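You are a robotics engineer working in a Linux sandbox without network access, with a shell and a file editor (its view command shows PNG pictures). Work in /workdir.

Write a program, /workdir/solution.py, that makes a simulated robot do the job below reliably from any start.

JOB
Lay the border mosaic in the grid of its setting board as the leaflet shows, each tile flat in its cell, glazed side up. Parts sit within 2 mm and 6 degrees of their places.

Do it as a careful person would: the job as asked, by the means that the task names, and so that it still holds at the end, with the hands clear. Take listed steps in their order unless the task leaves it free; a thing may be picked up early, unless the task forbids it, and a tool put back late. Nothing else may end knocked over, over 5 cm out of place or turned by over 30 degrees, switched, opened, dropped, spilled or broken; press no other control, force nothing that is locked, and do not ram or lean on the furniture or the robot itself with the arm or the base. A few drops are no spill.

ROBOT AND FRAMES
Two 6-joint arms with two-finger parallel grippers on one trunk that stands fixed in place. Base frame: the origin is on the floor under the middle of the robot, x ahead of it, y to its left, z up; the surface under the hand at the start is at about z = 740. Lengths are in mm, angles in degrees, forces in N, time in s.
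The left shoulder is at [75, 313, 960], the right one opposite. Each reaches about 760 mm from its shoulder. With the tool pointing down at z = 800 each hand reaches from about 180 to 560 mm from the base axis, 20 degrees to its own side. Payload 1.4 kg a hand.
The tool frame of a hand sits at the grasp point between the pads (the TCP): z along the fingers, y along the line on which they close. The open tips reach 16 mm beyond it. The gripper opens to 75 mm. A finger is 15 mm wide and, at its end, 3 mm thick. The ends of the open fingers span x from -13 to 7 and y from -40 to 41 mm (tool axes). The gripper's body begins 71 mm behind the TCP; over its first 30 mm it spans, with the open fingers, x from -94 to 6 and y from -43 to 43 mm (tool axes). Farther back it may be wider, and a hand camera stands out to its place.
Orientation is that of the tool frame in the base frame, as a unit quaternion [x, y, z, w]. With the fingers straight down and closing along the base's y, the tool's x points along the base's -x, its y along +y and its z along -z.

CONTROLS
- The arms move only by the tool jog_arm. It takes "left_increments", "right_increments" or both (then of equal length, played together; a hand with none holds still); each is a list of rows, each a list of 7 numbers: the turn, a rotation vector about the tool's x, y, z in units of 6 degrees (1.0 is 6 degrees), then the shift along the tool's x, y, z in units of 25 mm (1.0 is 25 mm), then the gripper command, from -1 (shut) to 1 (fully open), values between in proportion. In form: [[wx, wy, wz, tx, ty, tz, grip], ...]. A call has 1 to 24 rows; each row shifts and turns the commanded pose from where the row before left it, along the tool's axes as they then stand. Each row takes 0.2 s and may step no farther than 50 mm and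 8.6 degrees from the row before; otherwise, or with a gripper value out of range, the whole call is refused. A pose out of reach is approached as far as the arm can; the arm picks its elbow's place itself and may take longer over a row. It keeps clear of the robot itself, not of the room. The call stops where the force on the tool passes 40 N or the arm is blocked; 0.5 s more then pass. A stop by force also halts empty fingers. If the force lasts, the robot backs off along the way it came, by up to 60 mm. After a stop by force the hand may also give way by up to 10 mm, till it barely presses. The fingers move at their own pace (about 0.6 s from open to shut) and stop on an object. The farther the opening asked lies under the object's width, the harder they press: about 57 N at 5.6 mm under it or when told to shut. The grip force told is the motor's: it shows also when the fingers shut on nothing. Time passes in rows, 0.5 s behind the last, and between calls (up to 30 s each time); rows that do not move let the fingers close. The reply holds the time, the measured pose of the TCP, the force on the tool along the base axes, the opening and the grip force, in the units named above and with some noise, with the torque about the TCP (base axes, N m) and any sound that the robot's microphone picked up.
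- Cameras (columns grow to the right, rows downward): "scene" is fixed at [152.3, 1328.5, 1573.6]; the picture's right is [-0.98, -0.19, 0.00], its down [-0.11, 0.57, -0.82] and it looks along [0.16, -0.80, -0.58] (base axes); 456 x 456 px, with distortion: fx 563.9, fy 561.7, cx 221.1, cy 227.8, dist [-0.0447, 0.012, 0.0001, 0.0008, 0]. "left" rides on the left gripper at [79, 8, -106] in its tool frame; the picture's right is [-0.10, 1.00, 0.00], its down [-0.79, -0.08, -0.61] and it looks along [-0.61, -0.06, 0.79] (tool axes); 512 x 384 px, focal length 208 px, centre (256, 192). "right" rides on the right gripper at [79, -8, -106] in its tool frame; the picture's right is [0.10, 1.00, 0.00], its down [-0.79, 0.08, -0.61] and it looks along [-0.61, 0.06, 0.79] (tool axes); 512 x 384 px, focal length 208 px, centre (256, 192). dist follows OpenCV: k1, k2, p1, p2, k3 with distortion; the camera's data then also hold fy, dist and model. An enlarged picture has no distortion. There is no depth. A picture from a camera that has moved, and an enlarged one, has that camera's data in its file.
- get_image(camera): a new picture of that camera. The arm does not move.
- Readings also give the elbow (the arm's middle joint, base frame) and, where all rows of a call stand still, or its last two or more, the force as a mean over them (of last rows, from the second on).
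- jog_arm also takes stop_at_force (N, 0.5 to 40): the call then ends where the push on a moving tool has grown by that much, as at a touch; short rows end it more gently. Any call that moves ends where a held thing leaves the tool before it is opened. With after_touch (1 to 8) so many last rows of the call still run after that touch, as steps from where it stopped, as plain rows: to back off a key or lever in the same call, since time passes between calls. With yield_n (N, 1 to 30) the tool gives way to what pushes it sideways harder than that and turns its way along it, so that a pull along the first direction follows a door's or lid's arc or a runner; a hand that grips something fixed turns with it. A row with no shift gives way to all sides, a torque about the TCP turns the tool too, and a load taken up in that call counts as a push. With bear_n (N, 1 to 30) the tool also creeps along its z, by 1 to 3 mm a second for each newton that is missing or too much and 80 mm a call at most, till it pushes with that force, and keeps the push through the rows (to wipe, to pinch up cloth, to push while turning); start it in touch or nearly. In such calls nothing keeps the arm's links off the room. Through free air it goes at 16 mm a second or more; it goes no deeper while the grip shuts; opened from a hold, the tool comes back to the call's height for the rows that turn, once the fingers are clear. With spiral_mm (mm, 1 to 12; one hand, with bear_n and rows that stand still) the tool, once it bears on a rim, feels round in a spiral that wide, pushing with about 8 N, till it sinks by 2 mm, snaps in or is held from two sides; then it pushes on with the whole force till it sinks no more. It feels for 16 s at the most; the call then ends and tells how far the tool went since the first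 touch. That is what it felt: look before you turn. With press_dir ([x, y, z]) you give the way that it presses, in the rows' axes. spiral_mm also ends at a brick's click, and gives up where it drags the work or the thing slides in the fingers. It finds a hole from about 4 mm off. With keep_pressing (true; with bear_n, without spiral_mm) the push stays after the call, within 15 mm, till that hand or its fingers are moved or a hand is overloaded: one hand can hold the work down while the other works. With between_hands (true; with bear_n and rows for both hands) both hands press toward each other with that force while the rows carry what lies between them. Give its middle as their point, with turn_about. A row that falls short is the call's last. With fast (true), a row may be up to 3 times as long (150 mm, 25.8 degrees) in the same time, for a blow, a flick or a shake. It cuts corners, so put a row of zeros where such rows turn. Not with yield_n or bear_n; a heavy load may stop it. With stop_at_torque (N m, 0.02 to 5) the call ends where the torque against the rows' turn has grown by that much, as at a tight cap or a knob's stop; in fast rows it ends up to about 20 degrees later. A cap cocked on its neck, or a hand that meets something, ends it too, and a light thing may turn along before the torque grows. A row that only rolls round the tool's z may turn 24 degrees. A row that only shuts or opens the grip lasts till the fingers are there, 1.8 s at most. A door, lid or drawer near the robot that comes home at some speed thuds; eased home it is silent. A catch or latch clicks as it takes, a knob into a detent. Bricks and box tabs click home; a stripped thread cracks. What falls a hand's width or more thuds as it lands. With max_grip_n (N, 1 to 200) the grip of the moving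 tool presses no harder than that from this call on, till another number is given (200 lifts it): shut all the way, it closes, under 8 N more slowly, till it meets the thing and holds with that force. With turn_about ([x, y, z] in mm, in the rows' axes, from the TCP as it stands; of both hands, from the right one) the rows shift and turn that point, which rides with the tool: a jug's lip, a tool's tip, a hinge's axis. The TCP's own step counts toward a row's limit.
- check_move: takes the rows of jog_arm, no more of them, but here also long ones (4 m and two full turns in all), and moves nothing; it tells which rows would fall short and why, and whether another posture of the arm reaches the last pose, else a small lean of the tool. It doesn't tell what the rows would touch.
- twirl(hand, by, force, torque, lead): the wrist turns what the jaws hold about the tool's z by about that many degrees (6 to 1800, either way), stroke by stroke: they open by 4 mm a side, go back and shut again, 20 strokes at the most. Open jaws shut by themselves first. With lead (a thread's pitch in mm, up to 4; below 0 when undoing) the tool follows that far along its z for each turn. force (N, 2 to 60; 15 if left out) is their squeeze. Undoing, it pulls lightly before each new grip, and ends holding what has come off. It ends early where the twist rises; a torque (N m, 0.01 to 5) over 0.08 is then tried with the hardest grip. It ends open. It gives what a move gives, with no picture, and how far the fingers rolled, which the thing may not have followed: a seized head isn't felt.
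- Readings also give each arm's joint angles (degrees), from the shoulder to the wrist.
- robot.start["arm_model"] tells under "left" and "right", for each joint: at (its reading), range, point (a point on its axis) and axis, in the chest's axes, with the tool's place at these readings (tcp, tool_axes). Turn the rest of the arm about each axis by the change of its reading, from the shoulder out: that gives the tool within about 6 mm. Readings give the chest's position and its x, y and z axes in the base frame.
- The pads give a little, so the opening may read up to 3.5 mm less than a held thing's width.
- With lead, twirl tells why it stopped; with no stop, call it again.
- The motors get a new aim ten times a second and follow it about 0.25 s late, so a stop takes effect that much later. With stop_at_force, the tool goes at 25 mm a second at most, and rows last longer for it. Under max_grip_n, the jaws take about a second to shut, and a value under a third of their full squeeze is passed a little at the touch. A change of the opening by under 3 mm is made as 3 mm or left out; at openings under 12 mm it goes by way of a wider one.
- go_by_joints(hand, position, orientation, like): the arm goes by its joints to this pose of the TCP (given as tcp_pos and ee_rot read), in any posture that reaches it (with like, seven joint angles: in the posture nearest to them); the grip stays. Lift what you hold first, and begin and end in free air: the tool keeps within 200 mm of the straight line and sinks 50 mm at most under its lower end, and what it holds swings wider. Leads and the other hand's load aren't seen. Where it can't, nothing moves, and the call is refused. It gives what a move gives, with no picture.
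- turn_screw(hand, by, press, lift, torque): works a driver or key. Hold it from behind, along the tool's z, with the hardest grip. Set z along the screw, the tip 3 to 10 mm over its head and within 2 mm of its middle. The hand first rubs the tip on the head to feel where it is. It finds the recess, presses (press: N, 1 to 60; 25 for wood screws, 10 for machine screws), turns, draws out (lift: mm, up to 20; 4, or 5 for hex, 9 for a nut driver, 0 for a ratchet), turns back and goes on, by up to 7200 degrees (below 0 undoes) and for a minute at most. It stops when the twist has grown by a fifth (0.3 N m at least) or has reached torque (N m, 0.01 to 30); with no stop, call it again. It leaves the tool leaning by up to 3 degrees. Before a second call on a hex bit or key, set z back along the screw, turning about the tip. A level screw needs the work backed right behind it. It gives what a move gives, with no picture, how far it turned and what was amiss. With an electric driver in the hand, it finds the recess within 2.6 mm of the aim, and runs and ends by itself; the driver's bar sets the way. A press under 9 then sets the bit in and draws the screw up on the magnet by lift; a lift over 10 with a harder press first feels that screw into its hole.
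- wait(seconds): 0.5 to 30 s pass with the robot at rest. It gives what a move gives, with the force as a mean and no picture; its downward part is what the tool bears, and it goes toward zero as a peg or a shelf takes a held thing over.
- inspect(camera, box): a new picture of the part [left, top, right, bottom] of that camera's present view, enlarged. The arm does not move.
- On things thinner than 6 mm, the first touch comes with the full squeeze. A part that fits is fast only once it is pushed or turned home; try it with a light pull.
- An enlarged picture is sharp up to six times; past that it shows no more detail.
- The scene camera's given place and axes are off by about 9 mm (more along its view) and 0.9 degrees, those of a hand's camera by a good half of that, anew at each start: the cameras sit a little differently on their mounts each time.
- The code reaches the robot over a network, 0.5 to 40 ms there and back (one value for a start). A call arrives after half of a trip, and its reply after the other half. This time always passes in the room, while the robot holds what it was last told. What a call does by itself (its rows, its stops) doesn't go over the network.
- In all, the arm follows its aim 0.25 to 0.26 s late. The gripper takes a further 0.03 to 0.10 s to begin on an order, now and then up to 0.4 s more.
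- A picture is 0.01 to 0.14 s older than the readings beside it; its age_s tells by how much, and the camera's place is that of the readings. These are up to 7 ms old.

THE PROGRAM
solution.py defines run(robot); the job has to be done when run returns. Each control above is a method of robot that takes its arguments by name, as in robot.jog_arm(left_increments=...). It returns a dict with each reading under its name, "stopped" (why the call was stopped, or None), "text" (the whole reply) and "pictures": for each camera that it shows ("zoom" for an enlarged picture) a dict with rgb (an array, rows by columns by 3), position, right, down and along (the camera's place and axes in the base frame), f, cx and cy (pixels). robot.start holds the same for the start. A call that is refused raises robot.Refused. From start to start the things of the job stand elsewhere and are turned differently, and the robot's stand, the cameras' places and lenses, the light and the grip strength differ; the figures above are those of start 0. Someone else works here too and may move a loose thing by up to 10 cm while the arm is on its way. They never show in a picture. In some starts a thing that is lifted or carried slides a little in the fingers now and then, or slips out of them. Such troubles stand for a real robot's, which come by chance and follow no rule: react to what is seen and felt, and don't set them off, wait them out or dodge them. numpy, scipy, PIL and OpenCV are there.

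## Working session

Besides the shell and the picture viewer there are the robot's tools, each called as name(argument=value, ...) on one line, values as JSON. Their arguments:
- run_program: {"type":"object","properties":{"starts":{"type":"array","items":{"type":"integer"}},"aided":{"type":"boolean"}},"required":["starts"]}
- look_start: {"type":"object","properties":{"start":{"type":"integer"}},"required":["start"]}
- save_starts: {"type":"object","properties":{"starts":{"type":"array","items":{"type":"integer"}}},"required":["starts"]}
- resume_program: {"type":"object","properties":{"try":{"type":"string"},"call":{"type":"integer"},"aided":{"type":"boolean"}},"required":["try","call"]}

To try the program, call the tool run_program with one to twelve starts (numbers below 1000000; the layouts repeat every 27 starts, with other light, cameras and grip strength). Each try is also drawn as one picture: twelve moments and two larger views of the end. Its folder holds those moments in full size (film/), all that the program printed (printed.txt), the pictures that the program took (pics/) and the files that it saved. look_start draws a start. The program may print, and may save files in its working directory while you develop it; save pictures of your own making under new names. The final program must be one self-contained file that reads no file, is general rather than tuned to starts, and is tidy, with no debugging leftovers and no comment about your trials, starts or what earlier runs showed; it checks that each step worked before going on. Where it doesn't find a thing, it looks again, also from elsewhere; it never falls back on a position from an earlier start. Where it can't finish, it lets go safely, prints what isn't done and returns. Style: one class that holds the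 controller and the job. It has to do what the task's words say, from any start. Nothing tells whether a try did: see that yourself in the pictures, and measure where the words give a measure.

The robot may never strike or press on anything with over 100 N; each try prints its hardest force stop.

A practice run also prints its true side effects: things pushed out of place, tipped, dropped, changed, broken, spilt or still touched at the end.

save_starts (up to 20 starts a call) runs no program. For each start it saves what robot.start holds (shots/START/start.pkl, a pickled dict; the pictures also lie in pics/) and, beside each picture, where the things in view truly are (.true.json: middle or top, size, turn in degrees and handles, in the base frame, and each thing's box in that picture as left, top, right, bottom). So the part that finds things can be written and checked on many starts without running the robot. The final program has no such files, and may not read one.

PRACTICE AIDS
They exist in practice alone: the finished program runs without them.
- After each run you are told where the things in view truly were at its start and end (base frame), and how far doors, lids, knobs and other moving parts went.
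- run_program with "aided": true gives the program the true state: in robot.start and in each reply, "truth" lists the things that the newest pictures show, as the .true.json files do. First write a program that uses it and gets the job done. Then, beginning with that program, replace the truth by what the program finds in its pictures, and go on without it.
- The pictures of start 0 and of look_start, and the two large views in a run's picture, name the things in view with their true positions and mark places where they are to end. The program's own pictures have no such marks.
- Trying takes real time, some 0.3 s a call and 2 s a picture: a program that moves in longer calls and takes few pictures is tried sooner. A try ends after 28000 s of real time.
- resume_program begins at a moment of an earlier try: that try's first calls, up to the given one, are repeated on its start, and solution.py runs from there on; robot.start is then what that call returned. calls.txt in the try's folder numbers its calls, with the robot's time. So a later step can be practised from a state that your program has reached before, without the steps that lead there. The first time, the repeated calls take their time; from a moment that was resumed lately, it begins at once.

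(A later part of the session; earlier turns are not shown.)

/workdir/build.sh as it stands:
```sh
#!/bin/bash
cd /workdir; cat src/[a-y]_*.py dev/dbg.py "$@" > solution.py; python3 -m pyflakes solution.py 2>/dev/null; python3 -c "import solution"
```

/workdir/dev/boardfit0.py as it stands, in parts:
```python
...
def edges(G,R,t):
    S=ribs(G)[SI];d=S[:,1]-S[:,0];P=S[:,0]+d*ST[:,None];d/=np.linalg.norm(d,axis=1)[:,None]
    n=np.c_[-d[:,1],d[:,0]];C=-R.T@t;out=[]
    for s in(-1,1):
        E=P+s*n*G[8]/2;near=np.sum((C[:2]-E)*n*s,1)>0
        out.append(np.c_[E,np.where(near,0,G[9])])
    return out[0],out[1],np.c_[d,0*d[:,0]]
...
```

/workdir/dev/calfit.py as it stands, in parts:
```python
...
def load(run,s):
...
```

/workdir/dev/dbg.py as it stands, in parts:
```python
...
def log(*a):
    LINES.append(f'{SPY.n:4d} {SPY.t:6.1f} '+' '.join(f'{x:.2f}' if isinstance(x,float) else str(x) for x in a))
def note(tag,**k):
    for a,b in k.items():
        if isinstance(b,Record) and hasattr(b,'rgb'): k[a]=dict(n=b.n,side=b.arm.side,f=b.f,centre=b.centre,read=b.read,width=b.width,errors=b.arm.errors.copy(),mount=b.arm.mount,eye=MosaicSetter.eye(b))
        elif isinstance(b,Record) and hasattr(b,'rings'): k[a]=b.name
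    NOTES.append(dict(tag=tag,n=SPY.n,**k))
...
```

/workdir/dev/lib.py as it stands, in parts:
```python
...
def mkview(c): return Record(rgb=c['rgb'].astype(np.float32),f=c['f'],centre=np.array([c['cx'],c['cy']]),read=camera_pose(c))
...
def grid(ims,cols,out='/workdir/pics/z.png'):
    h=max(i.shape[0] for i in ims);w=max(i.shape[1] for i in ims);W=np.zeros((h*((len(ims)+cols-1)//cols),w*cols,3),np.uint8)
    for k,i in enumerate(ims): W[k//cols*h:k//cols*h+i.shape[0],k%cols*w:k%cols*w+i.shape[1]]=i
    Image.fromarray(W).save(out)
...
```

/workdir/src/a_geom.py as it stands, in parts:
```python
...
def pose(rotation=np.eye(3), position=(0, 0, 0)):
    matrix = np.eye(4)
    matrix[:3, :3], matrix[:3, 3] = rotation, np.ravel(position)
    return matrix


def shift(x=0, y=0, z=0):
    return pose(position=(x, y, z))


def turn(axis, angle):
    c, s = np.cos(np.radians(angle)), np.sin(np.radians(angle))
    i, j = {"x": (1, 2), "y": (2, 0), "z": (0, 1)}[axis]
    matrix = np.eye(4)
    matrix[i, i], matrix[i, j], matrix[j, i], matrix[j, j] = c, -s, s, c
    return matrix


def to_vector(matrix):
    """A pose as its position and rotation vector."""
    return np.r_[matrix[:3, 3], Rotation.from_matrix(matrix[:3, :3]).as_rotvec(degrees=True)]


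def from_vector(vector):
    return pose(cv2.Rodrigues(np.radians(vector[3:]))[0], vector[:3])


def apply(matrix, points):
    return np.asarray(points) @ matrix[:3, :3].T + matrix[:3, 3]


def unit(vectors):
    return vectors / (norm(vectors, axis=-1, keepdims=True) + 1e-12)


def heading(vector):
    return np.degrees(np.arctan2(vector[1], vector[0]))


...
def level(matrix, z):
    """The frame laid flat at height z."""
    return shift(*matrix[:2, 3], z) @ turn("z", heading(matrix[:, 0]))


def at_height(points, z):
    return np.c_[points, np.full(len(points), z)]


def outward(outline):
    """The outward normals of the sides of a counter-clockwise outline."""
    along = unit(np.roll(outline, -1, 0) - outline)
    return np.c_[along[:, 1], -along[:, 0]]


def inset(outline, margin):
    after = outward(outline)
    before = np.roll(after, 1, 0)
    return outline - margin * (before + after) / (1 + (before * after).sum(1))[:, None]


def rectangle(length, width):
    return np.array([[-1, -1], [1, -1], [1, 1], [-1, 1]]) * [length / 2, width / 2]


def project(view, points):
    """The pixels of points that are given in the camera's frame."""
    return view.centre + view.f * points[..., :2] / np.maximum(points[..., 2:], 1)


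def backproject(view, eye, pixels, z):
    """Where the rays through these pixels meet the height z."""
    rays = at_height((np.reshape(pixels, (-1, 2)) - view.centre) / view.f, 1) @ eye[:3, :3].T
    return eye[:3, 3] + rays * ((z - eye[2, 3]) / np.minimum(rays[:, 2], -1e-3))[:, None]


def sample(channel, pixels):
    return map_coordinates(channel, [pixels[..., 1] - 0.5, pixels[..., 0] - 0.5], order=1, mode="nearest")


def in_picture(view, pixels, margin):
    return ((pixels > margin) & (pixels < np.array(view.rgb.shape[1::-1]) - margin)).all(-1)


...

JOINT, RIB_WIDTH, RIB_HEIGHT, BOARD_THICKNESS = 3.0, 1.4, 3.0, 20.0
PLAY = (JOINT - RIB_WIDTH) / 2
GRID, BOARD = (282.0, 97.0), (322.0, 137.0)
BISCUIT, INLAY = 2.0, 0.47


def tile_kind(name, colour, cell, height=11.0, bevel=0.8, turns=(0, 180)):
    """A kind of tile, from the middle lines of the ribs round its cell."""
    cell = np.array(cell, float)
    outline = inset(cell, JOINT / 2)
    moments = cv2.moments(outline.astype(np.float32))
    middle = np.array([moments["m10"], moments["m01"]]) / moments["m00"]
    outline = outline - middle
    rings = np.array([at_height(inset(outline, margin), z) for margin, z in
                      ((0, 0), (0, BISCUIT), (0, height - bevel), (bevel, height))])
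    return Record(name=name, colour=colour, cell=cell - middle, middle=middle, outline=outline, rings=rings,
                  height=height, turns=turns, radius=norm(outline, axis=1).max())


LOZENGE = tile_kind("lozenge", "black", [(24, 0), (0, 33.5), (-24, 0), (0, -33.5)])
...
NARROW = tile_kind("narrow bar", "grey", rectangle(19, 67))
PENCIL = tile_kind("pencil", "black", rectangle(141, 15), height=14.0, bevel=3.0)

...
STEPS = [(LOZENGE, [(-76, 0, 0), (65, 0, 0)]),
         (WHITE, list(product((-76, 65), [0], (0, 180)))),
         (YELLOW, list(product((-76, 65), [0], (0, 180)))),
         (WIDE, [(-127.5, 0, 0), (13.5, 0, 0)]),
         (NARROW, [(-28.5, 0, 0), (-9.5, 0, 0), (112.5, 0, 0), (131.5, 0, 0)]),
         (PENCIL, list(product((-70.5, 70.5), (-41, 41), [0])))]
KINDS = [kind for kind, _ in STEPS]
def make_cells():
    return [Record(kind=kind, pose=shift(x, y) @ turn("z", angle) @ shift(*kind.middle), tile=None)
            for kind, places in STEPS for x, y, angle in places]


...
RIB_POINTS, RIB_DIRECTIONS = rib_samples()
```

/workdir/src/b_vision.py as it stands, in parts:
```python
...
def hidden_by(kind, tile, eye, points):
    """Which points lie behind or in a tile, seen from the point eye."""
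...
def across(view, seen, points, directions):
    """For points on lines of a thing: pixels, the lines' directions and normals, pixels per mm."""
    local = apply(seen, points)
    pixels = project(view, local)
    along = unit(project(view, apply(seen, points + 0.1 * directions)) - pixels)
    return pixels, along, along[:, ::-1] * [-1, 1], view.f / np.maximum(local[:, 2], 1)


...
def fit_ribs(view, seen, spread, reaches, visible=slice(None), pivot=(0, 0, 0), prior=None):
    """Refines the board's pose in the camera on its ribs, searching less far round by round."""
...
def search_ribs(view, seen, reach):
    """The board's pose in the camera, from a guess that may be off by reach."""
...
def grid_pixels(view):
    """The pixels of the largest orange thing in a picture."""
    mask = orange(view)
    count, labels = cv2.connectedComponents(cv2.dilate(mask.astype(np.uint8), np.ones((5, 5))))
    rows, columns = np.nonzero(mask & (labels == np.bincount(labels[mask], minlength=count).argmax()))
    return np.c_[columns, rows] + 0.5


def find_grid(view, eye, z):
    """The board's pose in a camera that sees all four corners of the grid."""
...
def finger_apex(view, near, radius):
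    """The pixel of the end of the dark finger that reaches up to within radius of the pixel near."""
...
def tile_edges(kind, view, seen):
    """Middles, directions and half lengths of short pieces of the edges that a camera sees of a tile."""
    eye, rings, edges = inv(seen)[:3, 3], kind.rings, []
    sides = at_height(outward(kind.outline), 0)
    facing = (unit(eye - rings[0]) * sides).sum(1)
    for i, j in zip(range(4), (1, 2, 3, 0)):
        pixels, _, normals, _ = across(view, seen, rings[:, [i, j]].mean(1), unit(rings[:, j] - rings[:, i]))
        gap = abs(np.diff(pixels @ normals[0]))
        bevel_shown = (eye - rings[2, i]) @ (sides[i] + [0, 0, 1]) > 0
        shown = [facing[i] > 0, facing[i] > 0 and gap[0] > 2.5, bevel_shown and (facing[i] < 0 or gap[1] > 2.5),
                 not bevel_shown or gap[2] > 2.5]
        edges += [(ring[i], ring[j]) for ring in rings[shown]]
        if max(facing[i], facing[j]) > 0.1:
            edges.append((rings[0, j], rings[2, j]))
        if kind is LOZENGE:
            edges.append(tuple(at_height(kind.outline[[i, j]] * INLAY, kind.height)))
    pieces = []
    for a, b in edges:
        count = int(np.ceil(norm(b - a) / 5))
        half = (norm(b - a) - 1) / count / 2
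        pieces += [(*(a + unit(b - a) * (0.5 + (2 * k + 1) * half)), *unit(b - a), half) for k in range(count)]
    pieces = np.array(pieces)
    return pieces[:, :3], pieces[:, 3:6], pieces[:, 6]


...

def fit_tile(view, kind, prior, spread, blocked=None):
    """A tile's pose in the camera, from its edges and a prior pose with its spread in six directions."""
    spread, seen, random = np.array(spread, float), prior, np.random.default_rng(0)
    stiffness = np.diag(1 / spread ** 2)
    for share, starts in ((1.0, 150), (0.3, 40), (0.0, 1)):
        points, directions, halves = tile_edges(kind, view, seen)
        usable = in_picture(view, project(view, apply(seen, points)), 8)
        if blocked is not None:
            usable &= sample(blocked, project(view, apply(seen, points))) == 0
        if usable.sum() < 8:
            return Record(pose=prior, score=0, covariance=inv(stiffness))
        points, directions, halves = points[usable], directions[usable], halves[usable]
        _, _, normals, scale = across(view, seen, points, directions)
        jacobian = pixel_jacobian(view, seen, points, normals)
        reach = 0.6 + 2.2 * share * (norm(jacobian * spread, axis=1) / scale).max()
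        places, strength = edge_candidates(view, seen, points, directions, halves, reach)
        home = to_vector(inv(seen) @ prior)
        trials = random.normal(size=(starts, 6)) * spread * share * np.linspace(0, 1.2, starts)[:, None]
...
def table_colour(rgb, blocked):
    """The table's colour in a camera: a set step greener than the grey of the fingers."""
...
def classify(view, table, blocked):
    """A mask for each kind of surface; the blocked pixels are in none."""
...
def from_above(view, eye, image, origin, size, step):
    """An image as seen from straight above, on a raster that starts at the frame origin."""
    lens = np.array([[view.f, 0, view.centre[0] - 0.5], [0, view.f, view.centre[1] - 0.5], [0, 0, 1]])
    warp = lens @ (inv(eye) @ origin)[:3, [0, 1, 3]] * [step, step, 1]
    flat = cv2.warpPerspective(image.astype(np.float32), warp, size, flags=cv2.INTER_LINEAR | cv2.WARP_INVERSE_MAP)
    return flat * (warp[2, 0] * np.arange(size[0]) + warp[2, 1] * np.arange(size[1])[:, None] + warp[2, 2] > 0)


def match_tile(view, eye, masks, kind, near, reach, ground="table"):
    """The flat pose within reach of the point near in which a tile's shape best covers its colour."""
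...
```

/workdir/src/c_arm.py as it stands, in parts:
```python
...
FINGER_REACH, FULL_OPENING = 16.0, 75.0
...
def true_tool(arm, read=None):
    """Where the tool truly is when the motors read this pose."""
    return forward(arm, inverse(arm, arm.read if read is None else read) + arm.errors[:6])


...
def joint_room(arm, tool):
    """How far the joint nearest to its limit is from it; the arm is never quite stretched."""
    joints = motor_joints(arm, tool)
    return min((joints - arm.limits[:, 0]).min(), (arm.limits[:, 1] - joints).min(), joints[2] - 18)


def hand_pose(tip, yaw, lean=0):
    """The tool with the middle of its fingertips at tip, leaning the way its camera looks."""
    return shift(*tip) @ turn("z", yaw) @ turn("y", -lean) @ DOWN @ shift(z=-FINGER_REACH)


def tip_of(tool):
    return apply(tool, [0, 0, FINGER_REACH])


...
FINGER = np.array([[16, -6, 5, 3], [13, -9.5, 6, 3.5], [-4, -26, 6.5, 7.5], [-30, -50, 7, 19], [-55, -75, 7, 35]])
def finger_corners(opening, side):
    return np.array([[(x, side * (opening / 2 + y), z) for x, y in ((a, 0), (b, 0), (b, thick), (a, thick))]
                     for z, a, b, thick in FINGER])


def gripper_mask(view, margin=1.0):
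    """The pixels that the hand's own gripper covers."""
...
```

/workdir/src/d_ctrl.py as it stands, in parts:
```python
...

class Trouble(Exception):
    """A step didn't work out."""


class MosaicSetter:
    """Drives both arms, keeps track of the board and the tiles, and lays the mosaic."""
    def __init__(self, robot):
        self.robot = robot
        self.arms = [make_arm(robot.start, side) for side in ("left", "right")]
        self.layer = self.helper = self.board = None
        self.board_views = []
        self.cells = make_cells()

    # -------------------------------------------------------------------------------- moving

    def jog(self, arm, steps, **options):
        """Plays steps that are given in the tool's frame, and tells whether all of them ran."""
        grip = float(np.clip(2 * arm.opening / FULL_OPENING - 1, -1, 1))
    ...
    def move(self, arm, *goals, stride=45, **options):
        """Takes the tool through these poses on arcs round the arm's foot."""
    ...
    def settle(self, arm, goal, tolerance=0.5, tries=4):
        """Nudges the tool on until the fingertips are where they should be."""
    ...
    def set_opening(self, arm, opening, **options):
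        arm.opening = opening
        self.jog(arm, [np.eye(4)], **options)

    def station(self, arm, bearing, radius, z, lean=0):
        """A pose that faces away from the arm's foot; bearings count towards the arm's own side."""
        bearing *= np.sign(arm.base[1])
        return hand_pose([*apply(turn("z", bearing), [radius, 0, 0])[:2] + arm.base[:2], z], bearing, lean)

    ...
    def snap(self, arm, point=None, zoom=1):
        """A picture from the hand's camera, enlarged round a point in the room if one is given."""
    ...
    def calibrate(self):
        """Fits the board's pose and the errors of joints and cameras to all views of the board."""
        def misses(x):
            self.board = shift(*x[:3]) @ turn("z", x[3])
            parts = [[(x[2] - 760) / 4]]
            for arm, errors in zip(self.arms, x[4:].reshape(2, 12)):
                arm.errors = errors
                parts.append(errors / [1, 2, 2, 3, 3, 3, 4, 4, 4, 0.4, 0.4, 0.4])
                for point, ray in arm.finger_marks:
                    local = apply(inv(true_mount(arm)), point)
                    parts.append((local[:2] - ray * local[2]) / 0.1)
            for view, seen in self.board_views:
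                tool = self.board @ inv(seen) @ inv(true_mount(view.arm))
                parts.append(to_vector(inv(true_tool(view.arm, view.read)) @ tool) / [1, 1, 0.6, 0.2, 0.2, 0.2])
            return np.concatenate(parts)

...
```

View /workdir/pics/z.png

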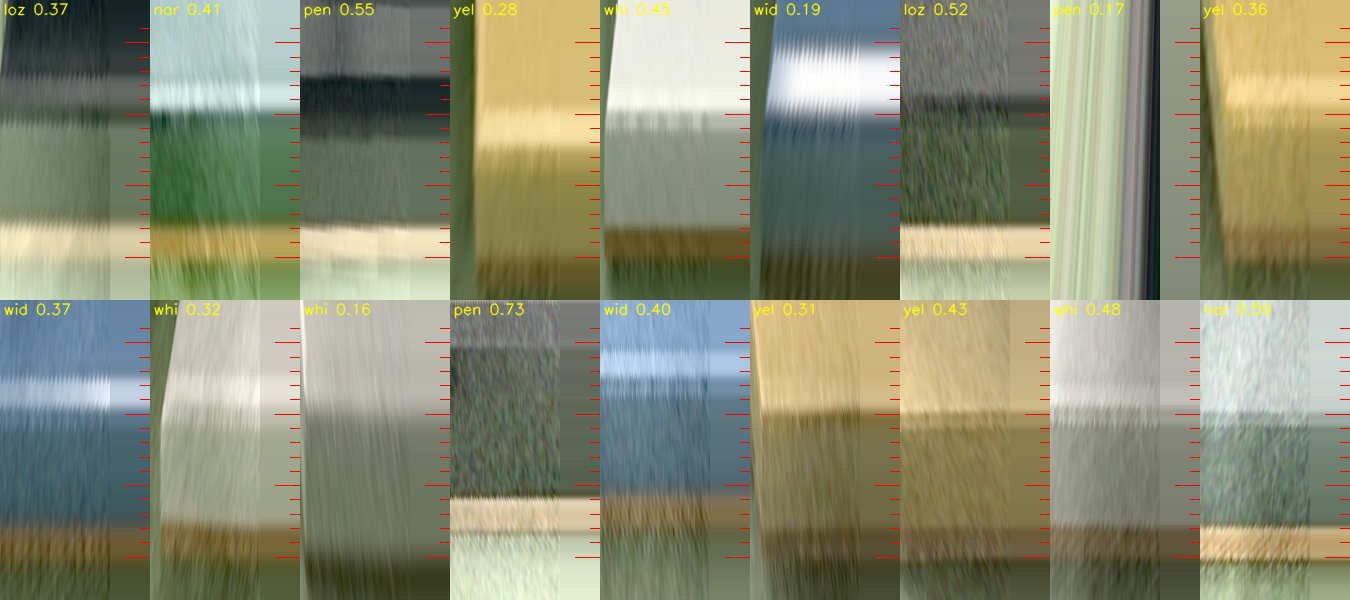

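```bash
cd /workdir; python3 - <<'E'
s=open('src/a_geom.py').read()
s=s.replace("3.0, 1.4, 3.0, 20.0","3.0, 1.4, 3.0, 23.5").replace("BISCUIT, INLAY = 2.0, 0.47","BISCUIT, INLAY = 2.2, 0.47")
s=s.replace("height=11.0, bevel=0.8,","height=11.0, bevel=1.2,").replace("height=14.0, bevel=3.0","height=14.0, bevel=5.0")
s=s.replace("((0, 0), (0, BISCUIT), (0, height - bevel), (bevel, height))","((0, 0), (0, BISCUIT), (0, height - bevel), (0.293 * bevel, height - 0.293 * bevel),\n                       (bevel, height))")
open('src/a_geom.py','w').write(s)
s=open('src/b_vision.py').read()
a=s.index("    eye, rings, edges = inv(seen)");b=s.index("        if kind is LOZENGE:\n            edges")
s=s[:a]+'''    eye, rings, edges = inv(seen)[:3, 3], kind.rings, []
    rise = np.diff(rings, axis=0)
    facing = (unit(np.cross(np.roll(rings[1:], -1, 1) - rings[1:], rise)) * unit(eye - rings[1:])).sum(2)
    for i, j in zip(range(4), (1, 2, 3, 0)):
        pixels, _, normals, _ = across(view, seen, rings[:, [i, j]].mean(1), unit(rings[:, j] - rings[:, i]))
        places = []
        for ring, place, shown in zip(rings, pixels @ normals[0], [*(facing[:, i] > 0), True]):
            if shown and all(abs(place - other) > 2.5 for other in places):
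                places.append(place)
                edges.append((ring[i], ring[j]))
        if max(facing[0, i], facing[0, j]) > 0.1:
            edges.append((rings[0, j], rings[2, j]))
'''+s[b:]
open('src/b_vision.py','w').write(s)
s=open('src/c_arm.py').read()
s+='''
def gripper_points(opening):
    """Points all over the fingers, the gripper's body, the camera and the wrist."""
    heights = np.array([16, 13, 10, 7, 4, 0, -6, -14, -30, -55])
    slices = np.array([np.interp(-heights, -FINGER[:, 0], column) for column in FINGER.T]).T
    fingers = [(x, side * (opening / 2 + y), z) for z, a, b, thick in slices
               for x, side, y in product(np.linspace(a, b, 5), (-1, 1), (0, thick))]
    return np.array([*fingers, *product((-94, -44, 6), (-45, 0, 45), (-71, -101)),
                     *product((65, 105), (-25, 25), (-95, -135)), *product((-125, 0), (-45, 45), (-150, -260))])


def make_grasps(kind):
    """The ways to hold a tile between two parallel sides, the best ones first."""
    grasps, sides = [], outward(kind.outline)
    for i, normal in enumerate(sides):
        near, far = (np.roll(kind.outline, -k, 0)[:2] for k in (i, i + 2))
        width, along = (near[0] - far[0]) @ normal, normal[::-1] * [1, -1]
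        if normal @ sides[i - 2] > -0.999 or width > FULL_OPENING - 10:
            continue
        middle = np.median(np.r_[near, far] @ along) * along + (near[0] @ normal - width / 2) * normal
        for height, lean, slide in product((3.5, kind.shallow), (0, 10, -10, 20, 30, 40), (0, 3, 6)):
            if slide and (len(kind.turns) > 1 or height == kind.shallow):
                continue
            tool = hand_pose([*middle + slide * np.sign(middle @ along) * along, 0], heading(along), lean)
            tool = tool @ shift(1.5 - lean / 10)
            tool = shift(z=height - apply(tool, finger_corners(width, 1)[0])[:, 2].min()) @ tool
            opening = min(width + 16, FULL_OPENING)
            grasps.append(Record(pose=tool, width=width, opening=opening, lean=lean, height=height,
                                 cost=height + abs(lean) / 5 + slide / 10,
                                 opened=np.r_[gripper_points(opening), gripper_points(width + 4)],
                                 loosened=np.r_[gripper_points(width + 6), gripper_points(width - 1)]))
    return sorted(grasps, key=lambda grasp: grasp.cost)


GRASPS = {kind.name: make_grasps(kind) for kind in KINDS}


def outside(outline, frame, points):
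    """How far points lie outside an outline that is given in a frame, seen from above."""
    sides = outward(outline)
    return (apply(inv(level(frame, 0)), points)[..., :2] @ sides.T - (sides * outline).sum(1)).max(-1)


def overhang(kind, tile):
    """How far a tile, whose pose is given in its cell's frame, is beyond its place at the worst side."""
    moved = apply(tile, kind.rings[0])[:, :2] - kind.outline
    sides = outward(kind.outline)
    return max((moved * sides).sum(1).max(), (np.roll(moved, -1, 0) * sides).sum(1).max())

'''
open('src/c_arm.py','w').write(s)
s=open('src/a_geom.py').read()
s=s.replace("height=height, turns=turns,","height=height, shallow=min(height - bevel - 3, 6.5), turns=turns,\n                 ")
open('src/a_geom.py','w').write(s)
s=open('src/d_ctrl.py').read()
s=s.replace('''        self.cells = make_cells()
''','''        self.cells = make_cells()
        self.tiles = []
        self.bare = np.zeros((MAP_SIZE, MAP_SIZE), bool)
        self.relief = np.zeros((MAP_SIZE, MAP_SIZE))
        self.map = None
''')
s=s.replace('''class Trouble''','''MAP_SIZE, MAP_STEP = 300, 5.0
GRIP_FORCE = 30


class Trouble''')
s=s.replace("parts = [[(x[2] - 760) / 4]]","parts = [[(x[2] - TABLE_Z - BOARD_THICKNESS) / 3]]")
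s=s.replace("MAP_SIZE, MAP_STEP =","TABLE_Z = 740.0\nMAP_SIZE, MAP_STEP =")
s=s.replace('''    def station(self''','''    def travel(self, arm, goal):
        """Takes the tool to a pose over board and tiles, and turns it only where there is room."""
        def raised(tool):
            return shift(z=max(self.carry_z - tip_of(tool)[2], 0)) @ tool

        def in_the_clear(tool):
            offset = tool[:2, 3] - arm.base[:2]
            x, y = arm.base[:2] + unit(offset) * np.clip(norm(offset), 280, 430)
            return pose(tool[:3, :3], [max(x, 270) if abs(y) < 540 else x, y, tool[2, 3]])

        start = true_tool(arm)
        way = [start, raised(start), in_the_clear(raised(start)), in_the_clear(raised(goal)), raised(goal), goal]
        step = to_vector(inv(way[1]) @ way[4])
        if norm(step[:3]) < 80 and norm(step[3:]) < 30:
            del way[2:4]
        if not self.move(arm, *[b for a, b in zip(way, way[1:]) if b is goal or abs(b - a).max() > 0.01]):
            raise Trouble("the way was blocked")

    def park(self, arm):
        self.travel(arm, self.station(arm, 40, 290, 930))

    def turn_to(self, arm):
        """Gets the other arm out of this arm's way."""
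        for other in self.arms:
            if other is not arm and norm(other.read[:3, 3] - self.station(other, 40, 290, 930)[:3, 3]) > 60:
                self.park(other)

    @property
    def table_z(self):
        return TABLE_Z if self.board is None else self.board[2, 3] - BOARD_THICKNESS

    @property
    def carry_z(self):
        return self.table_z + BOARD_THICKNESS + 32

    def station(self''')
s+='''
    def find_board(self):
        """Looks round with each hand until one of them has seen the whole grid."""
        for bearings, arm in product([(-15, 35), (-55, 85)], self.arms):
            self.turn_to(arm)
            for bearing in bearings:
                self.travel(arm, self.station(arm, bearing, 300, 940, 5))
                if self.close_in_on_board(self.snap(arm)):
                    return
        raise Trouble("the setting board wasn't found")

    def close_in_on_board(self, view):
        z = TABLE_Z + BOARD_THICKNESS
        for _ in range(3):
            points = backproject(view, self.eye(view), grid_pixels(view), z)[:, :2]
            if len(points) < 150:
                return False
            middle, size, angle = cv2.minAreaRect(points.astype(np.float32))
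            arm = min(self.arms, key=lambda arm: norm(arm.base[:2] - middle))
            bearing, distance = heading(middle - arm.base[:2]), norm(middle - arm.base[:2])
            yaw = bearing + (angle + 90 * (size[0] > size[1]) - bearing + 90) % 180 - 90
            goal = hand_pose([*middle, z], yaw, max(distance - 350, 0) / 4) @ shift(15, 0, -165)
            if joint_room(arm, goal) < 0 or distance < 200:
                return False
            self.turn_to(arm)
            self.travel(arm, goal)
            view = self.snap(arm)
            fit = find_grid(view, self.eye(view), z)
            if fit:
                self.layer, self.helper = arm, next(other for other in self.arms if other is not arm)
                self.board = level(self.eye(view) @ fit.pose, z)
                self.board_views.append((view, fit.pose))
                self.calibrate()
                return True
        return False

    def measure_fingers(self, arm, earlier):
        """Finds the open fingertips in the hand's camera; two pictures have to agree on them."""
        view = self.snap(arm, apply(true_tool(arm), [0, 0, 10]), 3.2)
        points = [np.array([5.3, side * (arm.width / 2 + 1.6), 14.7]) for side in (-1, 1)]
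        pixels = [finger_apex(view, project(view, apply(inv(arm.mount), point)), 0.1 * view.f) for point in points]
        if all(pixel is not None for pixel in pixels):
            rays = (np.array(pixels) - view.centre) / view.f
            for other in earlier:
                if abs(rays - other).max() < 0.002:
                    arm.finger_marks = list(zip(points, (rays + other) / 2))
            earlier.append(rays)

    def learn_arm(self, arm, count):
        """Looks at the board in several postures, to learn how far the arm's readings are off."""
        self.turn_to(arm)
        arm.opening = FULL_OPENING
        offset = self.board[:2, 3] - arm.base[:2]
        fingers, taken = [], 0
        for yaw, lean, aside, height in [(0, 15, 0, 110), (35, 5, 0, 90), (80, 0, -40, 60), (60, 25, 40, 80),
                                         (0, 0, 60, 50), (-40, 25, -50, 80), (-80, 0, 30, 60), (0, 0, -60, 50),
                                         (-20, 30, 0, 120), (20, 30, 0, 70)]:
            if taken >= count and arm.finger_marks:
                break
            for back in range(0, 400, 20):
                tip = self.board[:3, 3] + apply(turn("z", heading(offset)), [-back, aside, height + back / 5])
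                facing = heading(offset) + yaw * max(1 - back / 400, 0)
                goal = hand_pose(tip + apply(turn("z", facing), [35 - lean, 0, 0]), facing, lean)
                if joint_room(arm, goal) > 8 and norm(tip_of(goal)[:2] - arm.base[:2]) < 480:
                    break
            self.travel(arm, goal)
            if not arm.finger_marks:
                self.measure_fingers(arm, fingers)
            view = self.snap(arm)
            fit = search_ribs(view, inv(self.eye(view)) @ self.board, 10 if taken > 1 else 30)
            if fit and fit.matched > 120 and fit.share > 0.6:
                self.board_views.append((view, fit.pose))
                self.calibrate()
                taken += 1
        if taken < 2 or not arm.finger_marks:
            raise Trouble(f"the {arm.side} hand's camera couldn't be calibrated")
        arm.table_colour = table_colour(view.rgb, gripper_mask(view))

    # -------------------------------------------------------------------------------- the table

    def map_cells(self, points):
        return tuple(np.clip(apply(inv(self.map), points)[:, 1::-1] / MAP_STEP + 0.5, 0, MAP_SIZE - 1).astype(int).T)

    def observe(self, view):
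        """Updates the loose tiles and the map of the bare table from a whole picture."""
        eye, blocked = self.eye(view), gripper_mask(view, 2)
        masks = classify(view, view.arm.table_colour, blocked)
        self.bare |= from_above(view, eye, masks["table"], self.map, self.bare.shape, MAP_STEP) > 0.9

        def range_to(point):
            return norm(point - eye[:3, 3])

        def whole_in_view(tile):
            pixels = project(view, apply(inv(eye) @ tile.pose, at_height(inset(tile.kind.outline, -6), 6)))
            return in_picture(view, pixels, 1).all() and not sample(blocked, pixels).any()

        found = []
        for colour in {kind.colour for kind in KINDS}:
            _, _, stats, middles = cv2.connectedComponentsWithStats(masks[colour].astype(np.uint8))
            for pixels, middle in zip(stats[1:, 4], backproject(view, eye, middles[1:], self.table_z + 8)):
                area = pixels * range_to(middle) ** 2 / view.f ** 2
                if pixels < 12 or range_to(middle) > 1.8 * (eye[2, 3] - self.table_z) or not 200 < area < 8000 \\
                        or outside(rectangle(*BOARD), self.board, middle) < 0:
                    continue
                for kind in (kind for kind in KINDS if kind.colour == colour):
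                    tile = match_tile(view, eye, masks, kind, np.r_[middle[:2], self.table_z], 12)
                    tile.kind, tile.range = kind, range_to(middle)
                    if tile.score > 0.55 and tile.free > 0.55 and whole_in_view(tile):
                        found.append(tile)
        for old in [tile for tile in self.tiles if whole_in_view(tile)]:
            if range_to(old.pose[:3, 3]) < 1.1 * old.range:
                self.tiles = [tile for tile in self.tiles if tile is not old]
        for new in sorted(found, key=lambda tile: -tile.score):
            rivals = [tile for tile in self.tiles if norm(tile.pose[:2, 3] - new.pose[:2, 3]) < 22]
            if all(tile.range > 1.05 * new.range for tile in rivals):
                self.tiles = [tile for tile in self.tiles if not any(tile is rival for rival in rivals)] + [new]
        self.raise_relief()

    def raise_relief(self):
        """Whatever hides the table behind the board is taken for a steep slope, as the leaflet is."""
        bare = cv2.morphologyEx(self.bare.astype(np.uint8), cv2.MORPH_CLOSE, np.ones((13, 13)))
        first = MAP_SIZE // 2 + int((BOARD[1] / 2 + 15) / MAP_STEP)
        columns = np.arange(first, MAP_SIZE)
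        last_bare = np.maximum.accumulate(np.where(bare[:, first:], columns, 0), axis=1)
        self.relief[:, first:] = np.where(last_bare > 0, (columns - last_bare) * MAP_STEP * 1.8, 0)
        self.relief = cv2.dilate(self.relief, np.ones((7, 3)))

    def survey(self, enough):
        """Looks over the table with both hands until enough() holds."""
        if self.map is None:
            away = heading(self.board[:, 1] * np.sign(self.board[:2, 1] @ (self.board[:2, 3] - self.layer.base[:2])))
            self.map = shift(*self.board[:2, 3], self.table_z) @ turn("z", away) @ shift(*[-MAP_SIZE * MAP_STEP / 2] * 2)
        near, far = (300, 940, 0), (430, 930, 22)
        for arm in sorted(self.arms, key=lambda arm: norm(arm.read[:2, 3] - self.board[:2, 3])):
            for bearing, ring in [(-45, near), (-45, far), (-5, far), (-5, near), (35, near), (35, far),
                                  (75, far), (75, near)]:
                goal = self.station(arm, bearing, *ring)
                if enough():
                    return
                if norm(apply(goal, [0, 0, 220])[:2] - self.board[:2, 3]) < 680:
                    self.turn_to(arm)
                    arm.opening = FULL_OPENING
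                    self.travel(arm, goal)
                    self.observe(self.snap(arm))

    def clearance(self, points, margin, but=None):
        """The least height of points over what lies under them or within margin of that."""
        floor = self.table_z + self.relief[self.map_cells(points)]
        things = [(rectangle(*BOARD), self.board, 0), (rectangle(*GRID), self.board, RIB_HEIGHT)]
        things += [(cell.kind.outline, self.board @ cell.tile, cell.kind.height)
                   for cell in self.cells if cell.tile is not None and cell is not but]
        things += [(tile.kind.outline, tile.pose, tile.kind.height) for tile in self.tiles if tile is not but]
        for outline, frame, height in things:
            if norm(frame[:2, 3] - points[0, :2]) < 150 + abs(outline).max():
                floor = np.where(outside(outline, frame, points) < margin, np.maximum(floor, frame[2, 3] + height), floor)
        in_trunk = (points[:, 0] < 165) & (abs(points[:, 1]) < 430) & (points[:, 2] > 820) & (points[:, 2] < 915)
        return -100 if in_trunk.any() else (points[:, 2] - floor).min()

    # -------------------------------------------------------------------------------- planning

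    def reaches(self, arm, tool):
        """Whether the arm can work in this pose and come to it from above."""
        return joint_room(arm, tool) > 5 and joint_room(arm, shift(z=self.carry_z - tip_of(tool)[2]) @ tool) > 2

    def can_pick(self, arm, place, grasp, tile):
        tool = place @ grasp.pose
        return self.reaches(arm, tool) and self.clearance(apply(tool, grasp.opened), 4, tile) > 2

    def ways_to_lay(self, kind):
        """For each grasp, the free cells in which the fingers have room to let go of the tile."""
        ways = []
        for grasp, cell, angle in product(GRASPS[kind.name], self.cells, kind.turns):
            if cell.kind is kind and cell.tile is None and grasp.lean <= 20:
                target = cell.pose @ turn("z", angle)
                tool = self.board @ target @ grasp.pose
                if self.reaches(self.layer, tool) and \\
                        self.clearance(apply(tool, grasp.loosened), 1.5) + grasp.height > (4.5 if grasp.height > 4 else 3) - 2 * (grasp.height > 4):
                    ways.append(Record(grasp=grasp, cell=cell, target=target))
        return ways

'''
open('src/d_ctrl.py','w').write(s)
E
python3 - <<'E'
exec(open('/workdir/dev/lib.py').read())
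for s in range(14):
    st=pickle.load(open(f'/workdir/shots/{s}/start.pkl','rb'));o=[]
    for side in('left','right'):
        v=mkview(st['pictures'][side]);p=grid_pixels(v)
        if len(p)>150:
            c,sz,a=cv2.minAreaRect(backproject(v,v.read,p,765)[:,:2].astype(np.float32));o.append((side[0],np.round(c),np.round(sz),round(a+90*(sz[0]>sz[1])),round(np.hypot(c[0]-60,c[1]-300))))
    print(s,o)
print({k:len(v) for k,v in GRASPS.items()})
E
```

```text
0 [('l', array([385., 223.]), array([107., 315.]), 5, 334), ('r', array([334., 212.]), array([ 96., 242.]), 3, 288)]
1 [('l', array([399., 162.]), array([ 98., 278.]), 1, 366), ('r', array([392., 124.]), array([ 96., 264.]), 1, 376)]
2 [('l', array([357., 208.]), array([283., 105.]), 175, 311), ('r', array([360., 156.]), array([101., 206.]), 1, 333)]
3 [('l', array([398., 163.]), array([279., 103.]), 179, 364), ('r', array([423., 182.]), array([305., 111.]), 177, 382)]
4 [('l', array([382., 127.]), array([ 98., 270.]), 5, 365), ('r', array([384., 142.]), array([323., 110.]), 174, 361)]
5 [('l', array([355., 293.]), array([262., 103.]), 177, 295), ('r', array([355., 235.]), array([104., 233.]), 1, 302)]
6 [('l', array([350., 245.]), array([287., 101.]), 178, 295), ('r', array([350., 280.]), array([109., 305.]), 4, 290)]
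7 [('l', array([346., 210.]), array([275., 100.]), 178, 300), ('r', array([357., 188.]), array([278., 100.]), 180, 317)]
8 [('l', array([402., 243.]), array([228., 100.]), 180, 347), ('r', array([424., 286.]), array([320., 111.]), 178, 365)]
9 [('l', array([371., 185.]), array([264., 102.]), 178, 332), ('r', array([319., 117.]), array([ 96., 261.]), 3, 317)]
10 [('l', array([134., 516.]), array([103., 281.]), 45, 229), ('r', array([1367., -556.]), array([177., 368.]), 72, 1562)]
11 [('l', array([376., 178.]), array([263.,  97.]), 175, 339), ('r', array([391., 144.]), array([ 97., 281.]), 3, 366)]
12 [('l', array([458., 139.]), array([102., 299.]), 3, 429), ('r', array([442., 125.]), array([ 95., 270.]), 2, 420)]
13 [('l', array([401., 199.]), array([100., 285.]), 1, 356), ('r', array([395., 193.]), array([289., 101.]), 180, 352)]
{'lozenge': 48, 'white corner': 48, 'yellow corner': 48, 'wide bar': 48, 'narrow bar': 48, 'pencil': 24}
```

```bash
cd /workdir; python3 - <<'E'
s=open('src/d_ctrl.py').read()
a=s.index("                if self.reaches(self.layer, tool) and \\")
s=s[:a]+'''                if self.reaches(self.layer, tool) and self.clearance(apply(tool, grasp.loosened), 1.5) > -5.5:
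                    ways.append(Record(grasp=grasp, cell=cell, target=target))
        return ways

    def best_way(self, place, tile, ways):
        """The best of these ways for a tile that lies at this place."""
        if norm(place[:2, 3] - self.layer.base[:2]) > 620:
            return None
        return next((way for way in ways if self.can_pick(self.layer, place, way.grasp, tile)), None)

    def free_spots(self, tile):
        """Places on the bare table with room for this tile and the fingers, and well within the layer's reach."""
        room = cv2.distanceTransform(cv2.morphologyEx(self.bare.astype(np.uint8), cv2.MORPH_CLOSE, np.ones((13, 13))),
                                     cv2.DIST_L2, 5) * MAP_STEP
        steps = np.arange(0, MAP_SIZE * MAP_STEP, 20)
        spots = apply(self.map, at_height(np.array(list(product(steps, steps))), 0))
        gap = np.minimum(room[self.map_cells(spots)] - 10, outside(rectangle(*BOARD), self.board, spots) - 10)
        for other in self.tiles:
            if other is not tile:
                gap = np.minimum(gap, outside(other.kind.outline, other.pose, spots))
        distance = norm(spots[:, :2] - self.layer.base[:2], axis=1)
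        return spots[(gap > tile.kind.radius + 18) & (distance > 220) & (distance < 500)]

    def plan_ferry(self, tile, ways):
        """An arm, a grasp and a place to put a tile down at, from where it can be laid."""
        spots = self.free_spots(tile)
        effort = norm(spots - tile.pose[:3, 3], axis=1) + np.maximum(norm(spots - self.layer.base, axis=1) - 460, 0) * 2
        spots = spots[np.argsort(effort)][::2][:40]
        picks = [(arm, grasp) for grasp, arm in product(GRASPS[tile.kind.name], (self.layer, self.helper))
                 if grasp.height < 4 and self.can_pick(arm, tile.pose, grasp, tile)]
        upright = [way for way in ways if way.grasp.cost < ways[0].grasp.cost + 1]
        for choice, (arm, grasp) in product((upright, ways), picks[:6]):
            for spot, angle in product(spots, (0, 30, -30, 60, -60, 90, -90, 120, -120, 150, -150, 180)):
                place = shift(*spot[:2], self.table_z) @ turn("z", heading(tile.pose[:, 0]) + angle)
                if self.can_pick(arm, place, grasp, tile) and all(
                        self.best_way(place @ turn("z", error), tile, choice) for error in (-8, 8)):
                    return arm, grasp, place
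        return None

    # -------------------------------------------------------------------------------- handling

    def look_at(self, arm, point, yaw):
        """Updates the loose tiles round a point on the table."""
        bearing = heading(point - arm.base)
        for lean, facing in product((0, 10, 20, 30, 40, 50), (yaw, bearing)):
            goal = hand_pose(point, facing, lean) @ shift(-12, 0, -120)
            if joint_room(arm, goal) > 4 and self.clearance(apply(goal, gripper_points(FULL_OPENING)), 10) > 15:
                self.turn_to(arm)
                arm.opening = FULL_OPENING
                self.travel(arm, goal)
                self.observe(self.snap(arm))
                return True
        return False

    def close_up(self, arm, kind, tile):
        """An enlarged picture of a tile, or of the near half of a long one."""
        towards_camera = true_tool(arm)[:3, 0] * (kind is PENCIL) * 30
        return self.snap(arm, apply(tile, [0, 0, kind.height / 2]) + towards_camera, 2.6)

    def locate(self, arm, tile):
        """Measures a loose tile's pose from close by."""
        view = self.close_up(arm, tile.kind, tile.pose)
        eye, blocked = self.eye(view), gripper_mask(view)
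        guess = tile.pose
        if tile.kind is not PENCIL:
            match = match_tile(view, eye, classify(view, arm.table_colour, blocked), tile.kind, guess[:3, 3], 12)
            guess = min((match.pose @ turn("z", angle) for angle in tile.kind.turns),
                        key=lambda option: norm(to_vector(inv(tile.pose) @ option)[3:]))
            if match.score < 0.5:
                raise Trouble(f"the {tile.kind.name} isn't where it was")
        fit = fit_tile(view, tile.kind, inv(eye) @ guess, [1.8, 1.8, 1.2, 0.3, 0.3, 2.5], blocked)
        note("locate", view=view, kind=tile.kind, prior=inv(eye) @ guess, fit=fit.pose, table=self.table_z)  # debug
        log("   locate", to_vector(inv(tile.pose) @ eye @ fit.pose), fit.score)  # debug
        if fit.score < 0.2:
            raise Trouble(f"the {tile.kind.name} isn't where it was")
        tile.pose = level(eye @ fit.pose, (eye @ fit.pose)[2, 3])

    def pick(self, arm, tile, grasp):
        """Takes a loose tile, and returns its pose in the hand."""
        above = shift(z=tile.kind.height + 7 - grasp.height)
        self.turn_to(arm)
        arm.opening = grasp.opening
        self.travel(arm, above @ tile.pose @ grasp.pose)
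        self.locate(arm, tile)
        goal = tile.pose @ grasp.pose
        self.move(arm, above @ goal, goal, stride=8)
        self.settle(arm, goal, 0.8)
        if norm(tip_of(goal) - tip_of(true_tool(arm))) > 2.5:
            raise Trouble(f"the fingers didn't get down beside the {tile.kind.name}")
        self.set_opening(arm, 0, max_grip_n=GRIP_FORCE)
        log("   gripped", arm.width, "of", float(grasp.width), to_vector(inv(goal) @ true_tool(arm)))  # debug
        if not -4.5 < arm.width - grasp.width < 2:
            raise Trouble(f"the {tile.kind.name} wasn't gripped by its sides")
        self.tiles = [other for other in self.tiles if other is not tile]
        return inv(shift(z=tip_of(true_tool(arm))[2] - tip_of(goal)[2]) @ grasp.pose)

    def let_go(self, arm, opening):
        self.set_opening(arm, opening)
        self.move(arm, shift(z=20) @ true_tool(arm), stride=10)

    def ferry(self, arm, tile, grasp, place):
        """Takes a tile to another place on the table."""
        self.pick(arm, tile, grasp)
        goal = shift(z=1.5) @ place @ grasp.pose
        self.travel(arm, shift(z=8) @ goal)
        self.move(arm, goal, stride=4)
        self.let_go(arm, grasp.opening)
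        self.tiles.append(Record(kind=tile.kind, pose=place, range=np.inf))

    def measure(self, cell, guess, spread):
        """The poses of the board and of a tile at a cell, from one close picture."""
        view = self.close_up(self.layer, cell.kind, guess)
        eye, blocked = self.eye(view), gripper_mask(view, 0.3)
        seen = inv(eye) @ self.board
        laid = [(other.kind, other.tile) for other in self.cells if other.tile is not None and other is not cell]
        visible = sample(blocked, project(view, apply(seen, RIB_POINTS))) == 0
        for (kind, tile), side in product(laid + [(cell.kind, inv(self.board) @ guess)], (-0.8, 0.8)):
            foot = RIB_POINTS + side * np.cross(RIB_DIRECTIONS, [0, 0, 1]) - [0, 0, 1.2]
            visible &= ~hidden_by(kind, tile, inv(seen)[:3, 3], foot)
        ribs = fit_ribs(view, seen, [2, 2, 0.8, 0.25, 0.25, 0.4], (4, 3, 2, 1, 1), visible, cell.pose[:3, 3])
        if not ribs or ribs.matched < 20:
            raise Trouble("the ribs of the grid weren't seen")
        fit = fit_tile(view, cell.kind, inv(eye) @ guess, spread, blocked,
                       [(kind, ribs.pose @ tile) for kind, tile in laid])
        note("measure", view=view, kind=cell.kind, prior=inv(eye) @ guess, spread=spread, fit=fit.pose, ribs=ribs.pose, seen=seen, cell=cell.pose, visible=visible, laid=[(k.name, t) for k, t in laid])  # debug
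        log("   ribs", ribs.matched, float(ribs.share), to_vector(inv(seen @ cell.pose) @ ribs.pose @ cell.pose), "tile", to_vector(inv(guess) @ eye @ fit.pose), fit.score)  # debug
        return eye @ ribs.pose, eye @ fit.pose, fit.score

    def line_up(self, way, held, board, tolerance, tries, height=None):
        """Nudges the held tile until it is over its cell, and as low as ribs and neighbours allow."""
        arm, kind, target = self.layer, way.cell.kind, board @ way.target
        for attempt in range(tries + 1):
            tool = true_tool(arm)
            tile = inv(target) @ tool @ held
            fingers = self.clearance(apply(self.board @ inv(board) @ target @ inv(level(tile, 0)) @ tile @ inv(held),
                                           way.grasp.loosened), 1.2, way.cell)
            lowest = apply(tile, kind.rings[0])[:, 2].min()
            rise = max(RIB_HEIGHT + 1.2 - lowest, 1.3 - fingers) if height is None else height - lowest
            if overhang(kind, tile) < tolerance and -1.2 < rise < 0.7:
                log("      lined up after", attempt, to_vector(tile), float(overhang(kind, tile)), "fingers", float(fingers))  # debug
                return attempt
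            if attempt < tries:
                goal = target @ shift(z=rise) @ inv(level(tile, 0)) @ inv(target) @ tool
                gain = 1.0 if abs(rise) > 2 else 0.75
                self.move(arm, tool @ from_vector(gain * to_vector(inv(tool) @ goal)), stride=5)
        return tries

    def lay(self, tile, way):
        """Takes a tile to its cell and lets it go just over the ribs."""
        arm, cell = self.layer, way.cell
        held = self.pick(arm, tile, way.grasp)
        self.travel(arm, self.board @ way.target @ shift(z=17) @ inv(held))
        spread = [1.0, 1.0, 1.0, 1.5, 1.5, 1.5]
        for attempt in range(8):
            board, seen, score = self.measure(cell, true_tool(arm) @ held, spread)
            held = inv(true_tool(arm)) @ seen
            if attempt == 0:
                self.line_up(way, held, board, 0.9, 3, 15)
            if self.line_up(way, held, board, 0.35, 0) == 0 and attempt and self.line_up(way, held, board, 0.35, 1) == 0:
                break
            self.line_up(way, held, board, 0.25, 9)
            spread = [0.4, 0.4, 0.4, 0.7, 0.7, 0.5]
        self.let_go(arm, way.grasp.width + 6)
        board, seen, score = self.measure(cell, board @ way.target, [0.7, 0.7, 1.5, 2.5, 2.5, 1.0])
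        cell.tile = inv(board) @ seen
        log("LAID", cell.kind.name, to_vector(inv(way.target) @ cell.tile), apply(cell.tile, cell.kind.rings[0])[:, 2])  # debug

    def advance(self, kind):
        """Lays a tile of this kind, or else brings one to where it can be laid from."""
        ways = self.ways_to_lay(kind)
        if not any(tile.kind is kind for tile in self.tiles):
            self.survey(lambda: any(tile.kind is kind for tile in self.tiles))

        def effort(tile):
            way = self.best_way(tile.pose, tile, ways)
            return (way.grasp.cost if way else 30) + min(norm(tile.pose[:3, 3] - arm.base) for arm in self.arms) / 200

        tile = min((tile for tile in self.tiles if tile.kind is kind), key=effort)
        way, point = self.best_way(tile.pose, tile, ways), tile.pose[:3, 3]
        arm = self.layer if way else min(self.arms, key=lambda arm: norm(point - arm.base))
        self.look_at(arm, point, heading(-(tile.pose @ way.grasp.pose)[:, 0] if way else point - arm.base))
        tile = min((tile for tile in self.tiles if tile.kind is kind), key=lambda tile: norm(tile.pose[:3, 3] - point))
        way = self.best_way(tile.pose, tile, ways)
        log("TILE", kind.name, to_vector(tile.pose)[[0, 1, 5]], "moved", tile.pose[:2, 3] - point[:2], way and (way.grasp.height, way.grasp.lean, way.grasp.width))  # debug
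        if way:
            return self.lay(tile, way)
        plan = self.plan_ferry(tile, ways)
        log("FERRY", plan and (plan[0].side, plan[1].lean, to_vector(plan[2])[[0, 1, 5]]))  # debug
        if plan:
            return self.ferry(plan[0], tile, *plan[1:])
        raise Trouble("no plan")

    def prepare(self):
        self.find_board()
        self.learn_arm(self.layer, 8)
        self.learn_arm(self.helper, 4)
        log("calibrated", self.arms[0].errors, self.arms[1].errors, to_vector(self.board))  # debug
        self.survey(lambda: all(sum(tile.kind is kind for tile in self.tiles) >= len(places) for kind, places in STEPS))
        log("survey", [sum(tile.kind is kind for tile in self.tiles) for kind in KINDS])  # debug
        note("map", bare=self.bare.copy(), relief=self.relief.copy(), map=self.map, board=self.board, tiles=[(t.kind.name, t.pose) for t in self.tiles], errors=[a.errors for a in self.arms])  # debug
'''
open('src/d_ctrl.py','w').write(s)
s=open('src/b_vision.py').read()
s=s.replace("def fit_tile(view, kind, prior, spread, blocked=None):","def fit_tile(view, kind, prior, spread, blocked, neighbours=()):")
s=s.replace('''        usable = in_picture(view, project(view, apply(seen, points)), 8)
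        if blocked is not None:
            usable &= sample(blocked, project(view, apply(seen, points))) == 0
''','''        pixels = project(view, apply(seen, points))
        usable = in_picture(view, pixels, 8) & (sample(blocked, pixels) == 0)
        for other, place in neighbours:
            usable &= ~hidden_by(other, place, np.zeros(3), apply(seen, points))
''')
open('src/b_vision.py','w').write(s)
E
cat > dev/e11.py <<'E'
def main(robot):
    m=MosaicSetter(robot);m.prepare()
    _meas=m.measure;done=set()
    def meas(cell,guess,spread):
        r=_meas(cell,guess,spread)
        if cell.kind.name not in done:
            done.add(cell.kind.name);p=apply(r[1],[0,0,5])+true_tool(m.layer)[:3,0]*(55 if cell.kind is PENCIL else 8)
            v=m.snap(m.layer,p,6);note('shape',view=v,kind=cell.kind,fit=inv(m.eye(v))@r[1])
        return r
    m.measure=meas
    for kind,places in STEPS:
        for k in range(len(places)*2+1):
            if all(c.tile is not None for c in m.cells if c.kind is kind): break
            try: m.advance(kind)
            except Trouble as t:
                log('TROUBLE',t)
                if str(t)=='no plan': break
                for a in m.arms:
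                    if a.opening==0: m.let_go(a,60)
    m.look_at(m.layer,m.board[:3,3],0)
    m.park(m.layer)
E
./build.sh dev/e11.py
```

```text
(no output)
```

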